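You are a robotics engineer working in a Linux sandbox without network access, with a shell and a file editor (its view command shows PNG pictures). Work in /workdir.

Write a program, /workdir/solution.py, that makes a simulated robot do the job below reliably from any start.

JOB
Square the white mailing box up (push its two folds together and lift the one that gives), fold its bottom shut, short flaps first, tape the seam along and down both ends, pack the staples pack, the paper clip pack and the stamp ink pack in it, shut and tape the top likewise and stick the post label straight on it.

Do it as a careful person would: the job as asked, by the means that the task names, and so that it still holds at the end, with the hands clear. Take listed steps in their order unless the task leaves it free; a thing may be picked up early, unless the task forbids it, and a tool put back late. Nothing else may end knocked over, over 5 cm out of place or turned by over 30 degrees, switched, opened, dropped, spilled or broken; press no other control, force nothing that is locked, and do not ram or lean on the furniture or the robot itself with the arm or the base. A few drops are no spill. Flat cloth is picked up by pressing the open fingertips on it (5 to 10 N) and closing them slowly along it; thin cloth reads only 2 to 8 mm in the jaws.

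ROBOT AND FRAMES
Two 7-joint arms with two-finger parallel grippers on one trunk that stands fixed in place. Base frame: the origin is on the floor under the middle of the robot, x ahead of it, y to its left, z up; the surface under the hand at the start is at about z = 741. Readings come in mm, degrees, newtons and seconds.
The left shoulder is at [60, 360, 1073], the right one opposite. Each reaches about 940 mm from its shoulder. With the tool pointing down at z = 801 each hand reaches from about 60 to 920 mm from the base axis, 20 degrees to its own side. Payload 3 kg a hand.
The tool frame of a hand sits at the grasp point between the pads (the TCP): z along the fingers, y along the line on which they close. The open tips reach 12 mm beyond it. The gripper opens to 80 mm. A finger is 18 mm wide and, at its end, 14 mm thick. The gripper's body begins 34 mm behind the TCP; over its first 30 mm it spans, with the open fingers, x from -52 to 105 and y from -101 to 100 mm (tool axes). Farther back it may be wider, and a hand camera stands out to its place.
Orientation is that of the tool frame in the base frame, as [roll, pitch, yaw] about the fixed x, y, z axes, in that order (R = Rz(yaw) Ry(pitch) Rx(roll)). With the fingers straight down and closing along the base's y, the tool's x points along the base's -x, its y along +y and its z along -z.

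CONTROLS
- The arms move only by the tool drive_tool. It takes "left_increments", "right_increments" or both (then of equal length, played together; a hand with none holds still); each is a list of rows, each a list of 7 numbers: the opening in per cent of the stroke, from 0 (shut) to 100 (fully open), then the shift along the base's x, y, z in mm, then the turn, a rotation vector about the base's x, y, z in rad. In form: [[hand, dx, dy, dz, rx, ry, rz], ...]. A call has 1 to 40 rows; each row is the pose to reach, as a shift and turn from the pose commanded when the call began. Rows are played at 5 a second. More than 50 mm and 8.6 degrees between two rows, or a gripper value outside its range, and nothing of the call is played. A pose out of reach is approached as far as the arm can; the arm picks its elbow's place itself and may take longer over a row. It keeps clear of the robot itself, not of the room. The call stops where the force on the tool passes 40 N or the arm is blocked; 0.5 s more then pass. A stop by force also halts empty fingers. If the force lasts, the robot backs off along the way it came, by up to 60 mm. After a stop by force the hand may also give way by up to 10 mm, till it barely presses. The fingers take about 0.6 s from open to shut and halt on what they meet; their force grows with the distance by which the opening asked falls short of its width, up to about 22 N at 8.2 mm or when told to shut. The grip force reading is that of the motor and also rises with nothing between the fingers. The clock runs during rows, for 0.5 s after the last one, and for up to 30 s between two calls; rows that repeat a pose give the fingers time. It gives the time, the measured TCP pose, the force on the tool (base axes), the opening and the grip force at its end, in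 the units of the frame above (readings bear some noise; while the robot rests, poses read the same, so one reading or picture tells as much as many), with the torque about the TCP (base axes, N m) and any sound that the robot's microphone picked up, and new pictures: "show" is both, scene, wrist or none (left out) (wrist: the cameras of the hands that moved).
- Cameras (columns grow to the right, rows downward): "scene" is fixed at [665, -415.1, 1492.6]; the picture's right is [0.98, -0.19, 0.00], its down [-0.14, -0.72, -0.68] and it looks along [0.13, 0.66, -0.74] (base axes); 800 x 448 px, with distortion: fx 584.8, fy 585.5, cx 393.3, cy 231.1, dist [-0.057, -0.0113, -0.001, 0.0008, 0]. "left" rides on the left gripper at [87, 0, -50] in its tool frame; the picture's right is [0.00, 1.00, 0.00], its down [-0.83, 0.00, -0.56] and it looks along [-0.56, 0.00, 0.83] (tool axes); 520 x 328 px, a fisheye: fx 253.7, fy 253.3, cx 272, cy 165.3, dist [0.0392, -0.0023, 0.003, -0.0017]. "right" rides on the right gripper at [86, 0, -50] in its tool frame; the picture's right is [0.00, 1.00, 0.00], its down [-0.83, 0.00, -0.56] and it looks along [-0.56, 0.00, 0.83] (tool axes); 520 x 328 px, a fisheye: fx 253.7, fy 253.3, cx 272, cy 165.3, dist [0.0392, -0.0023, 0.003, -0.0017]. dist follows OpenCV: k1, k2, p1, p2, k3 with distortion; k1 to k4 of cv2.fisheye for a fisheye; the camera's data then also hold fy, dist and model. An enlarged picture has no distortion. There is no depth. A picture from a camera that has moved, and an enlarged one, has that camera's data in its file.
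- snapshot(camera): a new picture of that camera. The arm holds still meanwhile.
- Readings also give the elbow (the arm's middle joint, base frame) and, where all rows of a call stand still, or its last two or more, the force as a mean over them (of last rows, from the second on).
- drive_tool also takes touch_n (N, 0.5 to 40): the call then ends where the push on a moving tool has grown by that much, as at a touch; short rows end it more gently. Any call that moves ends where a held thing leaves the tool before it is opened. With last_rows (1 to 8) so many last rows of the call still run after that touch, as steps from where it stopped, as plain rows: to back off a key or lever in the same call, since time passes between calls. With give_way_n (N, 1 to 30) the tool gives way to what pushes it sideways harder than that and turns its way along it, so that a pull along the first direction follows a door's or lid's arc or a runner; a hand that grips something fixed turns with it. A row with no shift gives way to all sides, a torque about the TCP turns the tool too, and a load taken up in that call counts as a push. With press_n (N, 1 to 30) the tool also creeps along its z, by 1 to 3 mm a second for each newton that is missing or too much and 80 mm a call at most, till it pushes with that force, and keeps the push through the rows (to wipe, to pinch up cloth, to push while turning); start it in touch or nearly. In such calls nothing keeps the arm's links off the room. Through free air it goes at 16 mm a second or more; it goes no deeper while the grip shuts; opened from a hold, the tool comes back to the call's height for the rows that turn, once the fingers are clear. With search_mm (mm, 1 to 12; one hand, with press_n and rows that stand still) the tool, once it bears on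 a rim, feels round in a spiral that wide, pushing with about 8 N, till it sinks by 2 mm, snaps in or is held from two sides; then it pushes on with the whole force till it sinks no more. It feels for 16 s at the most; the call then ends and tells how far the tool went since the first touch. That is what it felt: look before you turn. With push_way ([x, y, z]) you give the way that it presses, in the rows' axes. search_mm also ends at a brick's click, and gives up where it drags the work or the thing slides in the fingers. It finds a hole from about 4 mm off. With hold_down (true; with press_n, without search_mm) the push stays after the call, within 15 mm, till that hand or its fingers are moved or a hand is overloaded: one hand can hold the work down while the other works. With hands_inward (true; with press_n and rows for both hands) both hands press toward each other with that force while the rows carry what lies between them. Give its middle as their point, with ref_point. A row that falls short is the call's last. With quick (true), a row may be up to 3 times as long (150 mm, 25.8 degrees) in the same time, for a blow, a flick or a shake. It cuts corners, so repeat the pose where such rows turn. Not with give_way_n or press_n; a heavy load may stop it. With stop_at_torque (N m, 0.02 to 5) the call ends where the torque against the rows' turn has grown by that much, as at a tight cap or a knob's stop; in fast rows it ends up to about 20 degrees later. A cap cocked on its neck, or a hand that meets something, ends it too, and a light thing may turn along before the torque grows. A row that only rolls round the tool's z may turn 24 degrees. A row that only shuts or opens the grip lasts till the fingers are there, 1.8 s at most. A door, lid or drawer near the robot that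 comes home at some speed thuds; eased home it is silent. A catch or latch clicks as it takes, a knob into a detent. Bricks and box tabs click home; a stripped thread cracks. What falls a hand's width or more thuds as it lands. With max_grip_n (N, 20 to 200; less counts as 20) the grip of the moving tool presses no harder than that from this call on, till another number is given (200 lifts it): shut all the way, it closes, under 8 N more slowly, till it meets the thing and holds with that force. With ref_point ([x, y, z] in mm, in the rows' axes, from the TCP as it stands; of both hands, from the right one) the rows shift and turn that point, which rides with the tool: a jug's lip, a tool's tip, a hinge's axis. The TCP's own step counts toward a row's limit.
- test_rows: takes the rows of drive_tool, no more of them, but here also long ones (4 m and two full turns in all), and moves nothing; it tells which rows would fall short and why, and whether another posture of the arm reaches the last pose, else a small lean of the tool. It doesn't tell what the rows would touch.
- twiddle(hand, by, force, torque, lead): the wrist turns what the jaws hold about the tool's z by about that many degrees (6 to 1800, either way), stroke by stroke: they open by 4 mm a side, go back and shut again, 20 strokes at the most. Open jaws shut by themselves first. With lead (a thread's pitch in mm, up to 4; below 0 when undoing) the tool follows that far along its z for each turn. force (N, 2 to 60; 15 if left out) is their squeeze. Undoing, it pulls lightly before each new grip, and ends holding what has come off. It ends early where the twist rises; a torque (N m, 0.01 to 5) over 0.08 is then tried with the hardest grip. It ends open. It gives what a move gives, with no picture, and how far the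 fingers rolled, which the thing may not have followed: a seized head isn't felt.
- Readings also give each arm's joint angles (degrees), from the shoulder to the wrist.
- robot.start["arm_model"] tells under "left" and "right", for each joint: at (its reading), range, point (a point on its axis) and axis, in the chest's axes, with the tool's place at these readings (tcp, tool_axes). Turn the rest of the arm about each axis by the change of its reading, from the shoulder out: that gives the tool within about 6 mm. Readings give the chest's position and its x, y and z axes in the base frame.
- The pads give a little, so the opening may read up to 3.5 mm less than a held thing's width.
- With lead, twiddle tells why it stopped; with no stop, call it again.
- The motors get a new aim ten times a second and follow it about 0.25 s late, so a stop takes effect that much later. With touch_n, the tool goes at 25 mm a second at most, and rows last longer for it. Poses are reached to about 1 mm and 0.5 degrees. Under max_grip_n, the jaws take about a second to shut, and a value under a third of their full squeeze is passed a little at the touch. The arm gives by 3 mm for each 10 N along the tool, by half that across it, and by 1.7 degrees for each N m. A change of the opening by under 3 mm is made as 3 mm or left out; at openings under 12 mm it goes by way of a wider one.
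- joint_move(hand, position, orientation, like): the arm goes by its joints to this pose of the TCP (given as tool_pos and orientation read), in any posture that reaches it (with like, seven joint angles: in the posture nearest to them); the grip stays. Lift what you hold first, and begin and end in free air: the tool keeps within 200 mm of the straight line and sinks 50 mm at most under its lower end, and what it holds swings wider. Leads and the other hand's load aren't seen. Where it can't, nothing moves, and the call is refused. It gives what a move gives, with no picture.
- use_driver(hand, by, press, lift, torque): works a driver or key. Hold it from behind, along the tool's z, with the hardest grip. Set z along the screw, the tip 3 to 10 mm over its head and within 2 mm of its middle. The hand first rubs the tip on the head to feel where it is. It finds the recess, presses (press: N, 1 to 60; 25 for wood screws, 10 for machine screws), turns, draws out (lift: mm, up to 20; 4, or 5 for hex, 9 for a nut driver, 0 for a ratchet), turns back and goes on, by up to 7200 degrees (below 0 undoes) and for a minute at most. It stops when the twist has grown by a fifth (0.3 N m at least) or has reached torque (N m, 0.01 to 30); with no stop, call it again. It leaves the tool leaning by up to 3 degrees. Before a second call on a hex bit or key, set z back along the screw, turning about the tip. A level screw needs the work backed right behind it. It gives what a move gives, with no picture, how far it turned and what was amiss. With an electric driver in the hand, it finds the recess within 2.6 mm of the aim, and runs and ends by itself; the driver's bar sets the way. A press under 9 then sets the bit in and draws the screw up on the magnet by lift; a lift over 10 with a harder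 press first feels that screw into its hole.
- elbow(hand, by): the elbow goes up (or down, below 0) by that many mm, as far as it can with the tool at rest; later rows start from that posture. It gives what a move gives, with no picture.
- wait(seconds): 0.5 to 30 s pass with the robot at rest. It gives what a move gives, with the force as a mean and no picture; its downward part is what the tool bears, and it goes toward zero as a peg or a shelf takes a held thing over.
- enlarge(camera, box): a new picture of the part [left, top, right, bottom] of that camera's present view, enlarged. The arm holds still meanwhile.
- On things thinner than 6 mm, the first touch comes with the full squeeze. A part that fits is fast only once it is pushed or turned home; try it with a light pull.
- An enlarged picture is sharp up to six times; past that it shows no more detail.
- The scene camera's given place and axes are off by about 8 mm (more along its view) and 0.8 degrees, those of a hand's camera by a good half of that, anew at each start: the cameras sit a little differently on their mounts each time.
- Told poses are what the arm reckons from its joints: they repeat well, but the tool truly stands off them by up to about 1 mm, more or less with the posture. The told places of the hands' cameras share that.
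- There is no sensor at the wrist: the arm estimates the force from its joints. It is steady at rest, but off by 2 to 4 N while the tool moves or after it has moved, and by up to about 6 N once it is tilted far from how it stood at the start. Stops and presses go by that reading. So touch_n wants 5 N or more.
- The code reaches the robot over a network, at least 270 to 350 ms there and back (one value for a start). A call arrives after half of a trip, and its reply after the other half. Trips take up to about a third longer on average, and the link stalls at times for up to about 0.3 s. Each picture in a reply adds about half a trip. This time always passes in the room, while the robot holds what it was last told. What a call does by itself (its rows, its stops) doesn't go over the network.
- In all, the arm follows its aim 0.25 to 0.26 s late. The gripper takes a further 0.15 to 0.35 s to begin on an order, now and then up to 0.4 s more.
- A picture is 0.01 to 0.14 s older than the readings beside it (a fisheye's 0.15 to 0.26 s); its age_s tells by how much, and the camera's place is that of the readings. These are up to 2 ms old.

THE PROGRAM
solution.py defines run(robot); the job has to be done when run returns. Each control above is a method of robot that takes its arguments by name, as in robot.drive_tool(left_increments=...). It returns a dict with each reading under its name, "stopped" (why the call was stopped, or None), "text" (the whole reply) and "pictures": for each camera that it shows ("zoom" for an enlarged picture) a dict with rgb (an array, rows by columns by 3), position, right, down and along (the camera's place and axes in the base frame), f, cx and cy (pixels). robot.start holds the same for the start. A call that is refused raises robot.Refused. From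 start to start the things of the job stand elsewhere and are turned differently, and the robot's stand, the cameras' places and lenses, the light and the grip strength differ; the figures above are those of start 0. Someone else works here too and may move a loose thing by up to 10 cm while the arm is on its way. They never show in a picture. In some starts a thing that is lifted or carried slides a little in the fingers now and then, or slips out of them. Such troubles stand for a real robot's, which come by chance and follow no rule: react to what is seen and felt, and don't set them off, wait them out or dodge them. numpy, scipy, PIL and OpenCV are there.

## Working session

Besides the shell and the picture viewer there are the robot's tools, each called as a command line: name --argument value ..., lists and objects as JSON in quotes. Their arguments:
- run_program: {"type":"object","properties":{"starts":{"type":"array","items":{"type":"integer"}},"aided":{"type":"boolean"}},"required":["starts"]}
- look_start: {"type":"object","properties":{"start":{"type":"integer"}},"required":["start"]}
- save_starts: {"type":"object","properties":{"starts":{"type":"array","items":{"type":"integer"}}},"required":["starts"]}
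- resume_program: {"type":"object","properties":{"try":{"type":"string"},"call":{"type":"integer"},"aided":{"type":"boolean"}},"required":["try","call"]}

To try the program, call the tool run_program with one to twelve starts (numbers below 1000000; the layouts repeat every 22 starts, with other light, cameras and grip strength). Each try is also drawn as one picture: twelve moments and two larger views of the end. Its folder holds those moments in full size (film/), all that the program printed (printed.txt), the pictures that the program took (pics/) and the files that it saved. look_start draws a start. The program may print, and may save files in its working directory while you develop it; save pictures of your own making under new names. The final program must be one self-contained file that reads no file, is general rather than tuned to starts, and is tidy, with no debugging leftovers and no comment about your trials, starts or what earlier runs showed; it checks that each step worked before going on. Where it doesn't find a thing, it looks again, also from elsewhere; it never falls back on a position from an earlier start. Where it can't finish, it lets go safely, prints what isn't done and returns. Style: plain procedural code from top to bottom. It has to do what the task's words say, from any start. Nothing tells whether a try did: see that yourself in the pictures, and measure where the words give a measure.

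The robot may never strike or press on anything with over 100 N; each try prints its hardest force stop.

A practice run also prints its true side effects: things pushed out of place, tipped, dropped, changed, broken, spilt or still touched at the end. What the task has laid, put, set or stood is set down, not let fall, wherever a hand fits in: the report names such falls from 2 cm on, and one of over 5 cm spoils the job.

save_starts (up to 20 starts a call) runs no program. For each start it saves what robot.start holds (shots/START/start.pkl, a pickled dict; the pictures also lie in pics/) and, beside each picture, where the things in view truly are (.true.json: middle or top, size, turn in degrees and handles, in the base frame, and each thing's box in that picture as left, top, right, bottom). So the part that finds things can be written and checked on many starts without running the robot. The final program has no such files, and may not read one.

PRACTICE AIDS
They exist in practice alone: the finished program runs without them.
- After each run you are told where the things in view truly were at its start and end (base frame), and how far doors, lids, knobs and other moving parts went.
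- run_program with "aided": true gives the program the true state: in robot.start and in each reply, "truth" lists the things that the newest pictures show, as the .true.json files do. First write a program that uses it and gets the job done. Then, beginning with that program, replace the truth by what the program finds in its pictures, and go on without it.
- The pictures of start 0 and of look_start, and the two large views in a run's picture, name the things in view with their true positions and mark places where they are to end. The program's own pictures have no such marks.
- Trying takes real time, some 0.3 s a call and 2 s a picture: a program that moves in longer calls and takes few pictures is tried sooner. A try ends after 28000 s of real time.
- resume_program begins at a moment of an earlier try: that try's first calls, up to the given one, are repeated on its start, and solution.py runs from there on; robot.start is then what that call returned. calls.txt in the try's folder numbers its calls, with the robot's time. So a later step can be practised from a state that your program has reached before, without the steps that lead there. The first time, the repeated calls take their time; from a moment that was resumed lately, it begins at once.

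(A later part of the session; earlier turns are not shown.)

View /workdir/runs/096_start163/film.png

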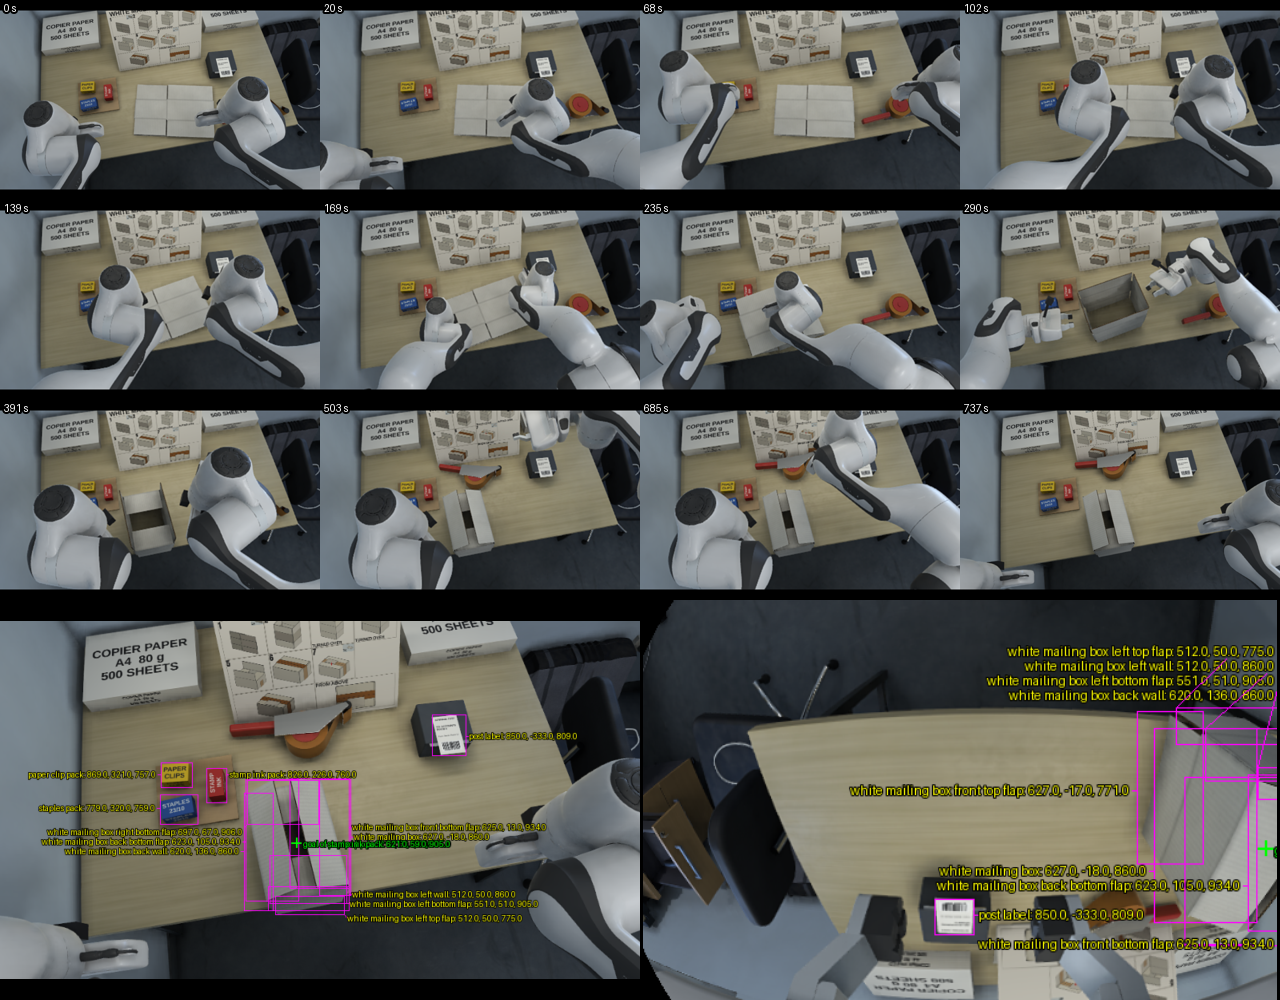

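View /workdir/runs/096_start158/film.png

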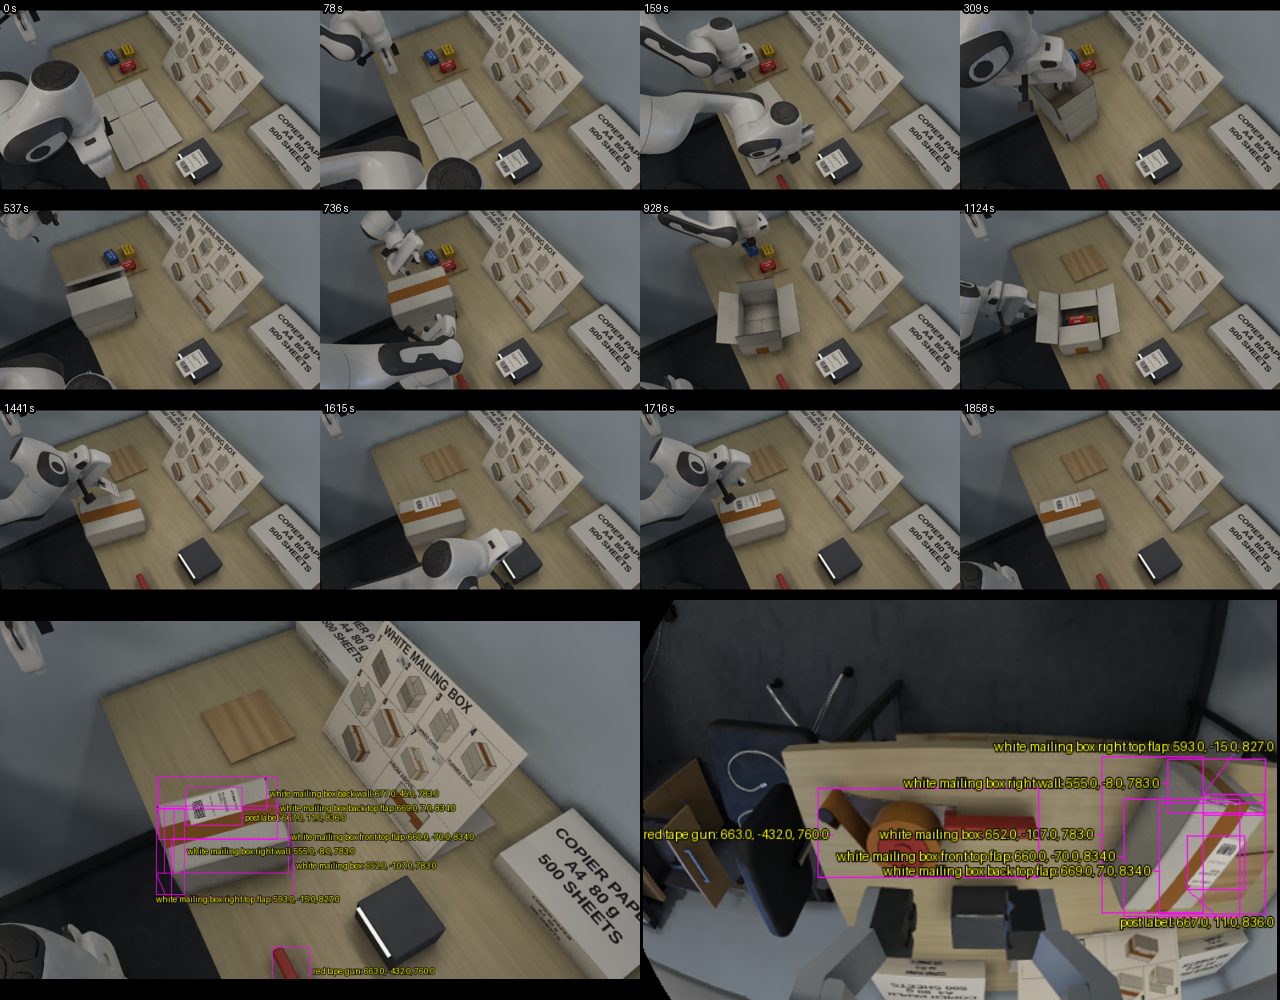

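```bash
cd /workdir && sed -n 300,812p p/7job.py
```

```text
    S["homes"]["box"] = S["at"]["box"]
    if holds("right", "tape gun"):
        put_gun_back()
    if shear < 5:
        slide_flat_box()
    elif shear > 80 and not S["held"]:
        height = {"lying": 95, "standing": 126, "on end": 114, "upright": 75}[stance]
        roll(113 if turn or stance == "lying" else 78.5, height, height, 0, lambda F: facing(F, turn), facing(home, turn), 0)
        expect(home)


def turn_box(goal, rim, sides):
    """Pinch the flap of one of those sides and drag the box round to the goal, which may be met either way round."""
    def way(start, hold, end):
        drag = [between(start, end, t) @ hold[-1] for t in np.linspace(0.1, 1, 10)]
        return [start @ T for T in hold] + drag + [shifted(drag[-1], 55 * Z)]

    start = S["at"]["box"]
    holds = [hold for side in sides for hold in flap_holds(rim, side, S["form"]["upper"][side])]
    ends = [end for end in (goal, goal @ frame(R=rot(Z, 180))) if gap(start, end)[1] < 135]
    choices = [(hand, hold, end) for hand in HANDS for hold in holds for end in ends]
    rooms = []
    for hand, hold, end in choices:
        parked = block(frame(R=rot(Z, heading(start[:3, 3]))) @ frame((0, -SIDE[hand] * 400, start[2, 3])), (0, -170, 250), (500, 170, 900))
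        room = postures(hand, way(start, hold, end), [np.eye(4)], solids("box", "wings") + [parked], 20)[1].max()
        rooms.append(min(room, 30) - gap(start, end)[1] / 10)
    hand, hold, end = choices[np.argmax(rooms)]
    log("turn", hand, np.array(rooms))  # DEV
    park(HANDS[hand == "left"])
    approach("box", {hand: [inv(start) @ T for T in way(start, hold, end)]}, 50)
    poses = way(S["at"]["box"], hold, end)
    go(hand, *poses[:2], step=15)
    check(grip(hand, 0) > 0.8, "the jaws missed the flap")
    go(hand, *poses[2:-1], step=15, turn=5)
    grip(hand, 40)
    go(hand, poses[-1])
    expect(end, long=0.75 * np.mean(S["form"]["upper"][::2]))
    check(close(end, S["at"]["box"], 25, 8), "the box did not turn to its place")


def taping_place(top):
    work = [("right", [T @ GUN_HOLD for leg in taping_way(top) for T in leg], 22), ("left", holding_way(top), 60)]
    if top > STANDING:
        work += both(long_flap_ways(STANDING, 0), 70) + both(rolling_ways(78.5, 126, 114, -45), 60)
        work += both(rolling_ways(78.5, 114, 75, -60), 60)
    else:
        work += both(long_flap_ways(UPRIGHT, -65), 70) + both(labelling_ways(top), 50)
    return best_place(work, (-20, -10, 0, 10), 135, S["at"]["box"])


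def stand_box_up():
    work = both(short_flap_ways(STANDING, 155), 80) + both(rolling_ways(113, 95, 125.5, -45), 60, frame(18 * X))
    goal = best_place(work, (-20, -10, 0, 10), 135, S["at"]["box"])
    middle = frame(-HALF_W * cos(S["form"]["shear"]) * Y)
    roll(113, 95, 125.5, -45, lambda F: F @ middle, goal @ frame(18 * X))
    expect(goal @ frame(R=rot(Z, 90)), stance="standing", shear=90)


def fold_short_flaps(rim):
    ways = short_flap_ways(rim, 155)
    if not all(reaches(hand, way) for hand, way in placed(facing(S["at"]["box"], 90), ways).items()):
        turn_box(best_place(both(ways, 80), (-30, -20, -10, 0), 135, S["at"]["box"]) @ frame(R=rot(Z, 90)), rim, (1, 3))
    ways = approach("box", ways, 80, lambda F: facing(F, 90))
    move(part(ways, 1, 2), step=15)
    move(part(ways, 2, -4), step=6)
    wait(12)
    move(part(ways, -4, -1), step=8)
    move(part(ways, -1))
    expect(short=92)
    check(min(S["form"]["upper"][1::2]) > 82, "a short flap springs up too far")


def fold_long_flaps(rim):
    ways = approach("box", long_flap_ways(rim, min(S["form"]["upper"][::2])), 70, facing)
    move(part(ways, 1, 2), step=15)
    move(part(ways, 2, -4), step=6)
    wait(30)
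    move(part(ways, -4), step=10)
    expect(long=50)
    check(min(S["form"]["upper"][::2]) > 38, "a long flap springs up too far")


def room_for(hand, name, way, opening):
    """The room that an arm and its hand have on a way to a thing."""
    return min(posture(hand, way)[1], 5 + hand_clearance(way, opening, [np.eye(4)], solids(name, "table", "board"))[0])


def tip_over(hand, name, F, half, height):
    """Lay down a thing that stands on the frame's origin, best along its x, or else the other way."""
    ways, rooms = [], []
    for back, turn, lean in product((0, 180), range(0, 360, 90), (0, 25)):
        G = F @ frame(R=rot(Z, back))
        ways.append([turned(G @ T, np.cross(F[:3, 3], Z), lean, at(G @ T, 12 * Z)) for T in tipping_way(half, height, turn)])
        landing = at(G, (half + 0.7 * height, 0, 10))
        free = min(distance(landing, solids(name, "table", "board")) - height / 2, at(inv(S["at"]["table"]), landing)[0])
        rooms.append(min(free / 3, room_for(hand, name, ways[-1], 0), 15) - back / 60 - lean / 10)
    way = approach(name, {hand: [inv(S["at"][name]) @ T for T in ways[np.argmax(rooms)]]}, 80)[hand]
    log("tip", np.round(rooms))  # DEV
    grip(hand, 0)
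    go(hand, *way[:2], step=15)
    go(hand, *way[2:], step=5)


def swing_gun_home():
    """Take the gun lightly by the end of its handle, so that it hangs, and lay it at its place right side up."""
    def worth(camera, lean, roll):
        return min(room_for("right", "tape gun", swinging_way(F, camera, lean, roll), 45), 15) - abs(lean) / 10 - abs(roll) / 2

    F, home = S["at"]["tape gun"], S["homes"]["tape gun"]
    choice = max(product((1, -1), (0, -20, 20, 40), (0, -12, 12)), key=lambda choice: worth(*choice))
    log("swing", choice, worth(*choice))  # DEV
    way = approach("tape gun", {"right": [inv(F) @ T for T in swinging_way(F, *choice)]}, 45)["right"]
    ease("right", *way[:2])
    check(abs(grip("right", 18) - 23) < 3.5, "the jaws missed the gun's handle")
    take("right", "tape gun", tool((-278, 33, 0), X, choice[0] * Z))
    go("right", *way[2:], shifted(way[-1], 90 * Z), step=12)
    way = swinging_way(home, choice[0], steepest=84)[::-1]
    above = shifted(way[0], 40 * Z)
    travel("right", [turned(above, np.cross(Z, home[:3, 0]), 30, above[:3, 3]), above] + way)
    go("right", above, turn=3)
    longer = max(0, touch_down("right", 80)[2, 3] - way[0][2, 3])
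    st("hung %.1f" % (measured("right")[2, 3] - home[2, 3] + 29), ["right"])  # DEV
    go("right", *[shifted(T, longer * cos(12 * i) * Z) for i, T in enumerate(way[:-1])], step=8)
    release("right", 45)
    put("tape gun", home)
    go("right", way[-1])


def gun_way():
    return [shifted(GUN_HOLD, 100 * Z)] + [T @ GUN_HOLD for T in raising_way()]


def find_gun():
    """Find the gun; if it has fallen, see that it lies flat where the hand can raise it."""
    for attempt in range(4 * ("tape gun" in S["homes"])):
        F = look_for_fallen("right", "tape gun")
        table = S["at"]["table"][2, 3]
        flat = frame((*F[:2, 3], table + 29), level(F)[:3, :3])
        if close(F, flat, 8, 6) and room_for("right", "tape gun", [flat @ T for T in gun_way()], 60) > 5:
            put("tape gun", flat)
            break
        check(attempt < 3, "the tape gun does not lie flat")
        if abs(F[2, 2]) < 0.5:
            tip_over("right", "tape gun", frame((*at(F, (-104, 60, 0))[:2], table), rot(Z, heading(-F[:3, 2]))), 25, 88)
        else:
            swing_gun_home()
    look_at("tape gun", ["right"])


def fetch_gun():
    way = approach("tape gun", {"right": gun_way()}, 60)["right"]
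    ease("right", *way[:2])
    check(abs(grip("right", 0) - 22) < 3, "the jaws missed the gun's handle")
    S["homes"].setdefault("tape gun", S["at"]["tape gun"])
    take("right", "tape gun", GUN_HOLD)
    go("right", *way[2:], step=15, turn=4)


def put_gun_back():
    home = S["homes"]["tape gun"]
    if not holds("right", "tape gun"):
        find_gun()
        if close(home, S["at"]["tape gun"], 30, 12):
            return
        fetch_gun()
    way = [home @ T @ S["held"]["right"][1] for T in raising_way()[::-1]]
    travel("right", way)
    go("right", *way, step=12, turn=4)
    release("right", 60)
    go("right", shifted(way[-1], 100 * Z))


def run_tape(top):
    """Run the gun up the far end, along the seam and down the near end, while the left hand holds the flaps down."""
    def legs():
        return [[F @ T @ S["held"]["right"][1] for T in leg] for leg in taping_way(top)]

    def roller():
        return inv(F) @ measured("right") @ inv(S["held"]["right"][1])

    def has_sunk(mm):
        """Take note that the roller hangs that much lower than reckoned: the gun may slide in the jaws."""
        take("right", "tape gun", inv(F @ shifted(roller(), -mm * Z)) @ measured("right"))

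    def sticks(heard, dabs):
        """Whether the tape is heard to unroll, if need be after dabbing it on the end wall."""
        for dab in dabs:
            if "rip" not in heard:
                heard = go("right", *[shifted(S["aim"]["right"], k * dab * F[:3, 0]) for k in (1, -1, -1, 0)], step=2 * dab)
                gs(F)  # DEV
        return "rip" in heard

    F = facing(S["at"]["box"])
    travel("right", sum(legs(), []), True)
    view("left", at(F, (HALF_L + 25, 0, top + 110)), heading(F[:3, 0]) - 15, 330, 32, False)
    take("right", "tape gun", seen_hold("right", "left"))
    if not close(GUN_HOLD, S["held"]["right"][1], 14, 12):
        put_gun_back()
        raise Trouble("the tape gun has slid in the jaws")
    gun_room = block(frame(top * Z), (55, -25, 100), (190, 25, 310))
    pressing = approach("box", {"left": holding_way(top)}, 60, facing, [gun_room])["left"]
    go("left", *pressing[:2], step=15)
    go("left", pressing[2], step=6)
    F = facing(S["at"]["box"])
    travel("right", sum(legs(), []))
    go("right", *legs()[0][:-1], step=15)
    heard = go("right", legs()[0][-1], step=3)
    gs(F)  # DEV
    F = F @ frame(np.clip(roller()[0, 3] - HALF_L - 15, -2, 4) * X)
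    check(sticks(heard, (4, 8, 12, 16, 20)), "the tape did not take hold")
    heard = go("right", *legs()[1][:3], step=6)
    gs(F)  # DEV
    if "rip" not in heard:
        sticks(go("right", legs()[1][1], step=6), (4, 8, 12))
    for i in range(3, 7):
        for attempt in range(5):
            go("right", *legs()[1][i - bool(attempt):i + 1], step=6)
            gs(F)  # DEV
            if roller()[0, 3] < taping_way(top)[1][i][0, 3] + 2.5:
                break
            has_sunk(5)
        check(width("right") < 24, "the gun's roller is caught")
    for attempt in range(4):
        above = roller()[2, 3] - top - 12.4
        if abs(above) > 1.5:
            has_sunk(above)
            go("right", legs()[1][-2], step=3)
            gs(F)  # DEV
    first, second, cut, away = legs()[1:]
    go("right", first[-1], step=6)
    gs(F)  # DEV
    go("left", pressing[3], step=8)
    grip("left", 80)
    go("left", *pressing[4:7])
    go("left", pressing[7], step=5)
    for T in second:
        go("right", T, step=6, turn=3)
        gs(F)  # DEV
    for T in cut:
        heard = go("right", T, turn=2)
        gs(F)  # DEV
        if "snap" in heard:
            break
    go("right", *away, step=10)
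    go("left", pressing[6], pressing[5], step=10)


def tape_seam(top):
    if not holds("right", "tape gun"):
        find_gun()
        fetch_gun()
    run_tape(top)
    reform(long=90, short=90)
    carry_out("put the tape gun back", put_gun_back)
    check(not holds("right", "tape gun"), "the tape gun is still in the hand")
    del S["homes"]["tape gun"]
    pics = expect(long=90, short=90, taped=True)
    F = facing(S["at"]["box"])
    shares = [coloured(pics, at(F, list(product(range(-104, 105, 8), (-8, 8), [top + 2]))), "tape")]
    for hand, (end, azimuth) in zip(HANDS if F[1, 3] > 0 else HANDS[::-1], ((1, -115), (-1, -30))):
        tab = at(F, list(product([end * (HALF_L + 4)], (-8, 8), top - np.arange(14, 43, 4))))
        view(hand, tab[0], heading(F[:3, 0]) + azimuth * SIDE[hand], 320, 44)
        pics += pictures([hand])
        shares.append(coloured(pics[-1:], tab, "tape"))
    log("tape", np.round(shares, 2), loud=not min(shares) > .9); record("tape", "box", pics)  # DEV
    if np.any(np.less(shares, (0.92, 0.7, 0.7))):
        reform(taped=False)
        raise Trouble("the tape does not lie all along the seam")


def turn_box_over():
    if S["form"]["stance"] == "standing":
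        goal = facing(S["at"]["box"]) @ frame(23 * X)
        roll(78.5, 126, 114, -45, facing, goal)
        expect(goal, short=0, long=0, stance="on end", shear=180 - S["form"]["shear"], lower=90, taped=False)
    goal = S["at"]["box"] @ frame(-23 * X)
    roll(78.5, 114, 75, -60, lambda F: F @ frame(-23 * X), goal)
    expect(goal, stance="upright")


def spread_long_flaps():
    ways = approach("box", spreading_ways(UPRIGHT, 108), 70, facing)
    move(part(ways, 1, 2), step=15)
    move(part(ways, 2, 9), step=8)
    wait(7)
    move(part(ways, 9), step=10)
    expect(long=-65)
    check(max(S["form"]["upper"][::2]) < -50, "a long flap does not stay open")


def find_pack(name):
    """Find a pack; if it has fallen and stands on end, lay it down."""
    if name not in S["homes"]:
        return look_at(name, ["left"])
    for attempt in range(3):
        look_for_fallen("left", name)
        reframe(name, 90)
        thickness, breadth, height = S["size"][name]
        if height < 68:
            return
        tip_over("left", name, level(S["at"][name]), thickness / 2, height - 10)
    raise Trouble("the %s does not lie down" % name)


def pick_pack(name):
    """Take a pack with the left hand, from the side and with the opening that leave most room."""
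    find_pack(name)
    choices, rooms = [], []
    for turn, more in product(range(0, 360, 90), (0, 5, 10, 15, 20, -8, -15)):
        reframe(name, turn)
        F, size, hold = S["at"][name], S["size"][name], pack_hold(name, more)
        if size[0] <= PACKS[name][0] and size[1] < 68:
            way = [hold @ frame(-70 * Z), hold]
            reach = posture("left", [F @ T for T in way])[1]
            for spare in (24, 16, 10):
                choices.append((F, size, way, min(80, size[1] + spare)))
                clear = hand_clearance(way, choices[-1][3], [F], solids(name, "table", "board"))[0]
                rooms.append(min(reach, 10, 4 * reach - 6) - abs(more) / 2 + spare / 4 + min(clear, 0))
    F, size, way, opening = choices[np.argmax(rooms)]
    log("hold", np.argmax(rooms), size, np.array(rooms)[::3].round())  # DEV
    S["size"][name] = size
    put(name, F)
    above, on = approach(name, {"left": way}, opening)["left"]
    ease("left", above, on)
    S["homes"].setdefault(name, S["at"][name])
    check(abs(grip("left", size[1] - 5) - size[1]) < 3.8, "the jaws missed the " + name)
    st(name, ["left"])  # DEV
    take("left", name, way[-1])
    S["first sight"] = seen_hold("left", "left")
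    go("left", shifted(on, 15 * Z), shifted(above, 20 * Z), step=15)


def set_pack_down(way):
    """Lower the left hand's pack through its poses, or till it stands on something, and let go of it."""
    name, hold = S["held"]["left"]
    way = [T @ hold for T in way]
    go("left", way[0], step=15)
    go("left", *way[1:], step=5, touch_n=10)
    st("down", ["left"])  # DEV
    top = at(measured("left") @ inv(hold), S["size"][name][2] * Z)[2] - S["at"]["table"][2, 3]
    check(top < UPRIGHT - 8, "the %s met something on its way down" % name)
    release("left", min(80, S["size"][name][1] + 14))
    go("left", shifted(S["aim"]["left"], 30 * Z), step=8)
    go("left", way[0])


def seen_in_box(name):
    """Whether the left camera shows a pack's colour inside the box."""
    inside = at(S["at"]["box"], [(x, y, 60) for x in range(-104, 105, 8) for y in range(-68, 69, 8)])
    pics = pictures(["left"])
    share = coloured(pics, inside, looks(name)[0][1])
    log(name, "share %.3f" % share, loud=not share > .05); record("stowed", name, pics)  # DEV
    if share > 0.02:
        S["solids"].pop(name, None)
    return share > 0.02


def stow(name):
    def way(hold):
        return stowing_way(name, np.clip(np.degrees(np.arcsin(hold[0, 2])) - STOWAGE[name][2], -15, 20))

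    if name in S["homes"] and not holds("left", name):
        approach("box", {"left": [stowing_way(name)[0] @ pack_hold(name)]}, 80, lambda F: facing(F, 90))
        if seen_in_box(name):
            return
    if not holds("left", name):
        pick_pack(name)
    hold = S["held"]["left"][1]
    approach("box", {"left": [T @ hold for T in way(hold)]}, S["grip"]["left"], lambda F: facing(F, 90))
    sight = seen_hold("left", "left")
    hold, S["first sight"] = hold @ inv(S["first sight"]) @ sight, sight
    take("left", name, hold)
    set_pack_down([facing(S["at"]["box"], 90) @ T for T in way(hold)])
    check(seen_in_box(name), "the %s is not seen in the box" % name)


def peel_label():
    look_at("label feeder", ["right"])
    way = approach("label feeder", {"right": peeling_way()}, 80)["right"]
    ease("right", *way[:2])
    go("right", *way[2:], step=4)
    for opening in (80, 54, 27):
        grip("right", opening)
        go("right", way[-1] @ frame((40 - opening / 2) * Y), step=4)
    with suppress(Trouble):                       # the label may jerk at the jaws as they shut
        grip("right", 0)
    F = S["at"]["label feeder"]
    go("right", *[shifted(S["aim"]["right"], F[:3, :3] @ (-up / 3, 0, up)) for up in (18, 48, 108)], step=8)
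    pics = pictures(["right"])
    record("peeled", None, pics)  # DEV
    check(not coloured(pics, at(F, list(product(range(40, 100, 4), range(-24, 25, 8), [0]))), "dark") < 0.6, "the label is still on its feeder")
    take("right", "label", np.eye(4))


def stick_label(top):
    if not holds("right", "label"):
        park("left")
        peel_label()
    ways = approach("box", {"right": labelling_ways(top)["right"]}, 0, facing)
    go("right", *ways["right"], step=5)
    del S["held"]["right"]
    F = facing(S["at"]["box"])
    pin = placed(F, labelling_ways(top))["left"]
    grip("left", 50)
    travel("left", pin)
    go("left", *pin[1:], step=6)
    grip("right", 10)
    go("right", S["aim"]["right"] @ frame(-35 * Z), step=2)
    go("right", shifted(S["aim"]["right"], 60 * Z))
    go("left", pin[1], pin[0], step=10)
    put("label", F @ frame((0, LABEL_SIDE, top + 1)))


def smooth_label(top):
    way = approach("box", {"left": smoothing_way(top)}, 0, facing)["left"]
    go("left", *way, step=5)
    pics = look_at("box")
    check(locate("label", pics, enough=0.8 * ENOUGH), "the label is not seen on the box")
    face = at(S["at"]["label"], list(product(range(-44, 45, 2), range(-10, 23, 2), [0])))
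    check(np.mean([contrast(pic, face) for pic in pics]) > 0.22, "the label's print is not seen on the box")
    label = inv(facing(S["at"]["box"])) @ S["at"]["label"]
    log("label", label[:3, 3], heading(label[:3, 0]), loud=True)  # DEV
    check(abs(label[1, 0]) < sin(10), "the label is not straight")


def turn_for_taping(rim):
    turn_box(taping_place(rim + 1.5), rim, (0, 2))


def turn_for_packing():
    work = [("left", [T @ pack_hold(name) for T in stowing_way(name)], 70) for name in PACKS] + both(short_flap_ways(UPRIGHT, 155), 80)
    ends = [block(frame(side * HALF_L * Y), (-HALF_W, -2, 0), (HALF_W, 2, UPRIGHT + FLAP - 4)) for side in (-1, 1)]
    place = best_place(work, (-45, -35, -25, -15), 135, S["at"]["box"], local=ends)
    turn_box(place @ frame(R=rot(Z, 90)), UPRIGHT, (1, 3))
    park("right")


def back_off():
    """Draw both hands away from what they touch, the right one first."""
    for hand in HANDS[::-1]:
        here = measured(hand)
        ways = [[shifted(here, far * unit(d)) for far in (25, 50, 90)] for d in (Z, Z - 2 * here[:3, 2], Z + SIDE[hand] * Y, Z + X, Z - X)]
        free = [sum(clearance(hand, solve(hand, T, joints(hand))[0], solids())[0] for T in way) for way in ways]
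        with suppress(Trouble):
            if hand not in S["held"]:
                grip(hand, max(S["grip"][hand], 30))
            if clearance(hand, joints(hand), solids())[0] < 40:
                go(hand, *ways[np.argmax(free)], step=10)


def let_go():
    """Put down what the hands hold and bring them clear."""
    back_off()
    with suppress(Trouble):
        if holds("right", "tape gun"):
            put_gun_back()
        if "left" in S["held"]:
            name, hold = S["held"]["left"]
            way = [shifted(S["homes"][name], up * Z) for up in (100, 0)]
            travel("left", [T @ hold for T in way], True)
            set_pack_down(way)
    for hand in HANDS if "table" in S["at"] else ():
        with suppress(Trouble):
            park(hand)


STEPS = [("find the things", survey), ("slide the flat box clear", slide_flat_box), ("lift its fold", lift_fold),
         ("square it up", square_box), ("stand it bottom up", stand_box_up),
         ("fold the bottom's short flaps", fold_short_flaps, STANDING), ("turn it for taping", turn_for_taping, STANDING),
         ("fold the bottom's long flaps", fold_long_flaps, STANDING), ("tape the bottom", tape_seam, STANDING + 1.5),
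         ("turn it over", turn_box_over), ("spread the top's long flaps", spread_long_flaps),
         ("turn it for packing", turn_for_packing), *[("pack the " + name, stow, name) for name in PACKS],
         ("fold the top's short flaps", fold_short_flaps, UPRIGHT), ("turn it back for taping", turn_for_taping, UPRIGHT),
         ("fold the top's long flaps", fold_long_flaps, UPRIGHT), ("tape the top", tape_seam, UPRIGHT + 1.5),
         ("stick the label on", stick_label, UPRIGHT + 1.5), ("press the label down", smooth_label, UPRIGHT + 1.5)]


def carry_out(words, step, *arguments):
    """Do a step; where it goes wrong, back off, look at the box and try again, but not after a second knock."""
    knocks = 0
    for attempt in range(5):
        try:
            if attempt:
                back_off()
            if attempt and step is not survey:
                look_at("box")
                bring_box_back()
            step(*arguments)
            return True
        except (Trouble, S["robot"].Refused) as trouble:
            print("Could not %s: %s." % (words, trouble))
            dev_fail()  # DEV
            knocks += "unseen" in str(trouble)
        if knocks > 1:
            break
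    return False


def run(robot):
    begin(robot)
    for i, step in enumerate(STEPS):
        if dev_skip(i, step[0]):  # DEV
            continue  # DEV
        if not carry_out(*step):
            print("Not done:", "; ".join(step[0] for step in STEPS[i:]))
            break
    if dev_end():  # DEV
        return  # DEV
    let_go()
```

```bash
cd /workdir && awk '$2>1395 && $2<1530' runs/096_start158/calls.txt | paste -sd' ' | fold -w 220; echo; awk '$2>440 && $2<510' runs/096_start163/calls.txt | paste -sd' ' | fold -w 220; cat p/2kin.py
```

```text
639 1396.2 s joint_move 640 1397.2 s drive_tool 641 1397.6 s snapshot 642 1400.1 s joint_move 643 1401.2 s drive_tool 644 1404.5 s joint_move 645 1405.5 s drive_tool 646 1405.8 s snapshot 647 1408.0 s joint_move 648 1409
.8 s joint_move 649 1410.8 s drive_tool 650 1411.2 s snapshot 651 1415.0 s drive_tool 652 1419.1 s drive_tool 653 1420.2 s drive_tool 654 1421.8 s drive_tool 655 1423.5 s drive_tool 656 1425.0 s drive_tool 657 1426.7 s d
rive_tool 658 1428.1 s drive_tool 659 1432.1 s drive_tool 660 1432.5 s snapshot 661 1434.7 s joint_move 662 1436.9 s joint_move 663 1438.6 s joint_move 664 1439.7 s drive_tool 665 1440.0 s snapshot 666 1440.5 s snapshot 
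667 1448.2 s drive_tool 668 1449.8 s drive_tool 669 1452.2 s joint_move 670 1454.5 s joint_move 671 1455.5 s drive_tool 672 1459.6 s drive_tool 673 1460.9 s drive_tool 674 1465.3 s drive_tool 675 1466.6 s drive_tool 676 
1468.3 s drive_tool 677 1471.2 s drive_tool 678 1474.3 s drive_tool 679 1476.2 s drive_tool 680 1478.1 s joint_move 681 1480.0 s joint_move 682 1481.0 s drive_tool 683 1482.7 s drive_tool 684 1484.7 s joint_move 685 1486
.8 s joint_move 686 1487.9 s drive_tool 687 1488.2 s snapshot 688 1488.7 s snapshot 689 1491.8 s joint_move 690 1492.8 s drive_tool 691 1495.7 s joint_move 692 1496.8 s drive_tool 693 1497.1 s snapshot 694 1499.4 s joint
_move 695 1501.1 s joint_move 696 1502.1 s drive_tool 697 1502.5 s snapshot 698 1506.3 s drive_tool 699 1510.4 s drive_tool 700 1511.5 s drive_tool 701 1513.2 s drive_tool 702 1514.8 s drive_tool 703 1516.2 s drive_tool 
704 1517.9 s drive_tool 705 1519.4 s drive_tool 706 1523.2 s drive_tool 707 1523.6 s snapshot 708 1525.8 s joint_move 709 1528.0 s joint_move 710 1529.6 s joint_move

201 450.3 s wait 202 453.7 s drive_tool 203 455.6 s drive_tool 204 457.9 s joint_move 205 460.0 s joint_move 206 461.1 s drive_tool 207 462.4 s drive_tool 208 464.5 s joint_move 209 466.6 s joint_move 210 467.7 s drive_t
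ool 211 468.0 s snapshot 212 468.5 s snapshot 213 472.3 s joint_move 214 473.3 s drive_tool 215 473.7 s snapshot 216 476.2 s drive_tool 217 479.3 s joint_move 218 480.3 s drive_tool 219 480.6 s snapshot 220 486.5 s drive
_tool 221 488.1 s drive_tool 222 494.1 s drive_tool 223 496.2 s joint_move 224 498.4 s joint_move 225 499.9 s drive_tool 226 501.1 s drive_tool 227 503.0 s drive_tool 228 505.2 s joint_move 229 507.3 s joint_move 230 508
.3 s drive_tool 231 508.7 s snapshot 232 509.2 s snapshot


def chain(hand, Q):
    """Tool poses, joint points and joint axes for rows of joint angles (degrees)."""
    m = S["model"][hand]
    Q = np.radians(np.atleast_2d(Q) - m["at"])
    R, t = np.tile(np.eye(3), (len(Q), 1, 1)), np.tile(np.array(S["chest"], float), (len(Q), 1))
    points, axes = [], []
    for p, a, angle in zip(np.array(m["point"], float), map(unit, m["axis"]), Q.T[:, :, None, None]):
        points.append(R @ p + t)
        axes.append(R @ a)
        K = np.cross(np.eye(3), a)
        R = R @ (np.eye(3) + np.sin(angle) * K + (1 - np.cos(angle)) * (K @ K))
        t = points[-1] - R @ p
    T = np.tile(np.eye(4), (len(Q), 1, 1))
    T[:, :3, :3], T[:, :3, 3] = R, t
    return T @ tool(m["tcp"], m["tool_axes"][2], m["tool_axes"][0]), np.stack(points, 1), np.stack(axes, 1)


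def solve(hand, goal, Q, rounds=4):
    """Joint angles for a tool pose, by least steps from each row of Q, and by how much they miss it."""
    low, high = np.array(S["model"][hand]["range"]).T
    Q = np.atleast_2d(Q).astype(float)
    for i in range(rounds + 1):
        T, points, axes = chain(hand, Q)
        miss = np.hstack([(goal[..., :3, 3] - T[:, :3, 3]) / 300, rotvec(goal[..., :3, :3] @ T[:, :3, :3].transpose(0, 2, 1))])
        size = np.linalg.norm(miss, axis=1)
        if i == rounds:
            return Q, size * 300
        Jt = np.concatenate([np.cross(axes, T[:, None, :3, 3] - points) / 300, axes], 2)
        step = Jt @ np.linalg.solve(Jt.transpose(0, 2, 1) @ Jt + 0.003 * np.eye(6), miss[..., None])
        Q = np.clip(Q + np.degrees(step[..., 0]) * np.minimum(1, 0.4 / (size + 1e-9))[:, None], low, high)


HAND_BALLS = np.array([(0, y, z, r) for y in (-80, -40, 0, 40, 80) for z, r in ((-56, 22), (-88, 27))]
                      + [(-38, 0, -62, 19), (93, 0, -65, 22), (55, 0, -85, 15), (0, 0, -135, 48), (0, 0, -195, 50),
                         (0, 0, -250, 50)], float)
LOAD_BALLS = {"tape gun": [(0, 0, 0, 32), (-40, 15, 0, 38), (-106, 60, 0, 60), (-230, 33, 0, 20), (-280, 33, 0, 20)],
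              "label": [(0, 0, 55, 45)], **{name: [(0, 0, 17, 42)] for name in PACKS}}


def hand_balls(opening):
    return np.vstack([HAND_BALLS, [(0, s * (opening / 2 + y), z, r) for s in (-1, 1) for y, z, r in ((7, 2, 10), (12, -22, 14))]])


def balls(hand, Q):
    """The arm, its hand and the hand's load as balls: their middles for each row of Q, and their radii."""
    T, points, axes = chain(hand, Q)
    name, hold = S["held"].get(hand, (None, None))
    own = np.vstack([hand_balls(S["grip"][hand])] + [(*at(inv(hold), middle), r) for *middle, r in LOAD_BALLS.get(name, [])])
    elbow, wrist, along = points[:, 3], points[:, 5], axes[:, 4]
    along = along * np.sign(np.sum(along * (wrist - elbow), 1, keepdims=True))
    lobe = -SIDE[hand] * axes[:, 5]
    arm = [elbow + 52 * axes[:, 3], elbow - 52 * axes[:, 3], points[:, 2], (points[:, 1] + points[:, 2]) / 2]
    arm += [wrist - back * along + out * lobe for back, out in ((300, 0), (220, 0), (165, 55), (85, 85), (0, 80), (0, 0))]
    middles = np.concatenate([np.stack(arm, 1), own[:, :3] @ T[:, :3, :3].transpose(0, 2, 1) + T[:, None, :3, 3]], 1)
    return middles, np.r_[60, 60, 60, 60, 60, 60, 52, 46, 58, 58, own[:, 3]]


def block(T, low, high):
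    """A cuboid, as the frame at its middle and its half sizes."""
    return T @ frame(np.add(low, high) / 2), np.subtract(high, low) / 2


def distance(P, blocks):
    """From each point to the nearest of the blocks; below zero inside one."""
    least = np.full(np.shape(P)[:-1], 1e3)
    for T, half in blocks:
        d = np.abs(at(inv(T), P)) - half
        least = np.minimum(least, np.linalg.norm(np.maximum(d, 0), axis=-1) + np.minimum(d.max(-1), 0))
    return least


def solids(*without):
    return [b for name, blocks in S["solids"].items() if name not in without for b in blocks]


def clearance(hand, Q, blocks):
    """For each row of Q, the least distance to the blocks and to the other arm."""
    other = HANDS[hand == "left"]
    (P, r), (P2, r2) = balls(hand, Q), balls(other, joints(other))
    apart = (cdist(P.reshape(-1, 3), P2[0]) - r2).min(1).reshape(len(P), -1) - 10
    return (np.minimum(distance(P, blocks), apart) - r).min(1)


def hand_clearance(way, opening, places, blocks):
    """For each place of a way, how near the hand comes to the blocks."""
    own = hand_balls(opening)
    P = np.array([at(T, own[:, :3]) for T in way])
    return (distance(np.array([at(F, P) for F in places]), blocks) - own[:, 3]).min((1, 2))


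def joints(hand):
    return np.array(S["last"][hand + "_joint angles"], float)


def postures(hand, way, places, blocks, count, local=(), soft=()):
    """For each place of a way, joint angles to begin with and the room that the arm keeps along it.

    Local blocks go with the place; soft ones are shunned where that can be done."""
    low, high = np.array(S["model"][hand]["range"]).T
    share = np.random.default_rng(0).uniform([.3, .55, .25, .4, .15, .25, .1], [.7, .85, .75, .75, .85, .7, .9], (count - 1, 7))
    Q = np.tile(np.vstack([joints(hand), low + (high - low) * share]), (len(places), 1))
    F = np.repeat(places, count, axis=0)
    first = Q = solve(hand, F @ way[0], Q, 30)[0]
    room = np.full(len(Q), 1e3)
    for T in pieces([way[:1] + way], 60, 12)[0]:
        Q, miss = solve(hand, F @ T, Q, 3)
        P, r = balls(hand, Q)
        P = P[:, :10]
        apart = np.minimum(distance(P, blocks), distance((P - F[:, None, :3, 3]) @ F[:, :3, :3], local)) - r[:10]
        room = np.minimum.reduce([room, np.minimum(Q - low, high - Q).min(1), Q[:, 3] - 27, np.where(miss > 1, -miss, 1e3),
                                  apart.min(1) / 2.5, 5 + (distance(P, soft) - r[:10]).min(1) / 4])
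    return first.reshape(-1, count, 7), room.reshape(-1, count)


def posture(hand, way, keep_off=()):
    """The joint angles at the first pose from which the arm follows the way with most room, and that room."""
    (first,), (room,) = postures(hand, way, [np.eye(4)], [*solids("wings"), *keep_off], 80, soft=S["solids"].get("wings", ()))
    worth = np.minimum(room, 15 + 0.3 * (np.minimum(room, 35) - 15)) + np.clip(clearance(hand, first, []), -10, 20) / 3
    shoulder, elbow, wrist = chain(hand, first)[1].transpose(1, 0, 2)[1:6:2]
    across = np.cross(Z, wrist - shoulder) * SIDE[hand]
    elbow_out = np.sum((elbow - shoulder) * across, 1) / np.linalg.norm(across, axis=1)
    best = np.argmax(worth + np.minimum(elbow_out, 0) / 20 - 0.02 * np.linalg.norm(first - joints(hand), axis=1))
    return first[best], room[best]


def reaches(hand, way):
    return posture(hand, way)[1] > -2


def route(hand, goal, seed=0):
    """Joint angles to pass on a clear way to the goal."""
    low, high = np.array(S["model"][hand]["range"]).T
    here = joints(hand)
    rng = np.random.default_rng(seed)
    t = np.linspace(0, 1, 14)[:, None]
    ends = clearance(hand, [here, goal], solids()).min()

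    def worth(vias):
        stops = np.concatenate([np.tile(here, (len(vias), 1, 1)), vias, np.tile(goal, (len(vias), 1, 1))], 1)
        Q = (stops[:, :-1, None] + t * np.diff(stops, axis=1)[:, :, None]).reshape(-1, 7)
        free = clearance(hand, Q, solids()).reshape(len(vias), -1)
        path = chain(hand, Q)[0][:, :3, 3].reshape(len(vias), -1, 3)
        length = np.linalg.norm(np.diff(stops, axis=1), axis=2).sum(1) + np.linalg.norm(np.diff(path, axis=1), axis=2).sum(1) / 2
        return -np.mean(np.maximum(50 - free, 0)**2, 1) - 30 * np.maximum(25 - free.min(1), 0) - 0.3 * length, free.min(1)

    def raised(q):
        T, out = chain(hand, q)[0][0], Y if hand == "left" else -Y
        steps = (0 * Z, 80 * Z, 180 * Z, 280 * Z, 150 * (Z - X), 100 * Z + 150 * out)
        return [solve(hand, shifted(T, d), q, 10)[0][0] for d in steps]

    vias = here + np.array([[1 / 3], [2 / 3]]) * (goal - here)
    if not seed and worth(vias[None])[1][0] > min(35, ends - 1):
        return [goal]
    tries = np.clip([vias] + [[a, b] for b in raised(goal) for a in raised(here)], low + 5, high - 5)
    for spread in (16, 8, 0):
        score, free = worth(tries)
        best = np.argmax(score + seed * rng.normal(0, 30, len(score)))
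        vias = tries[best]
        tries = np.clip(vias + rng.normal(0, spread, (40, 2, 7)) * np.linspace(0, 1, 40)[:, None, None], low + 5, high - 5)
    log("route", hand, "free %.0f ends %.0f" % (free[best], ends), loud=free[best] < 8)  # DEV
    check(free[best] >= min(10, ends - 2), "no clear way for the %s arm" % hand)
    return [*vias, goal]


def park(hand):
    """Bring a hand out of the way; the tape gun stays hanging, over its place."""
    if holds(hand, "tape gun"):
        return travel(hand, [S["at"]["tape gun"] @ raising_way()[-1] @ GUN_HOLD])
    table = S["at"]["table"]
    x, y, z = at(inv(table), rot(Z, heading(S["at"].get("box", frame(X))[:3, 3])) @ (470, 350 * SIDE[hand], 0))
    travel(hand, [tool(at(table, (x, min(y, -170), 320)), -Z, -X)])


def travel(hand, way, other_idle=False, keep_off=()):
    """Bring the hand through free air to the first pose of a way, in a posture that suits the rest of it."""
    goal, room = posture(hand, way, keep_off)
    if other_idle and clearance(hand, goal, [])[0] < 15:
        park(HANDS[hand == "left"])
        goal, room = posture(hand, way, keep_off)
    log("travel", hand, goal, "room %.0f" % room, loud=room < 8)  # DEV
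    check(room >= -3 and clearance(hand, goal, [])[0] >= -12, "the %s arm cannot reach its work" % hand)
    for seed in range(4):
        with suppress(S["robot"].Refused):
            for stop in route(hand, goal, seed):
                here = joints(hand)
                far = np.max(np.abs(stop - here) / ([50] * 6 + [75 if hand in S["held"] else 150]))
                for q in np.linspace(here, stop, int(far) + 2)[1:] if far > 0.06 else []:
                    T = chain(hand, q)[0][0]
                    angles = Rotation.from_matrix(T[:3, :3]).as_euler("xyz", degrees=True)
                    reply = S["robot"].joint_move(hand=hand, position=T[:3, 3].tolist(), orientation=angles.tolist(), like=q.tolist())
                    S["aim"][hand] = T
                    check(not note(reply)["stopped"], "the %s arm met something unseen" % hand)
            return go(hand, way[0])
        print("refused", q)  # DEV
    raise Trouble("no clear way for the %s arm" % hand)
```

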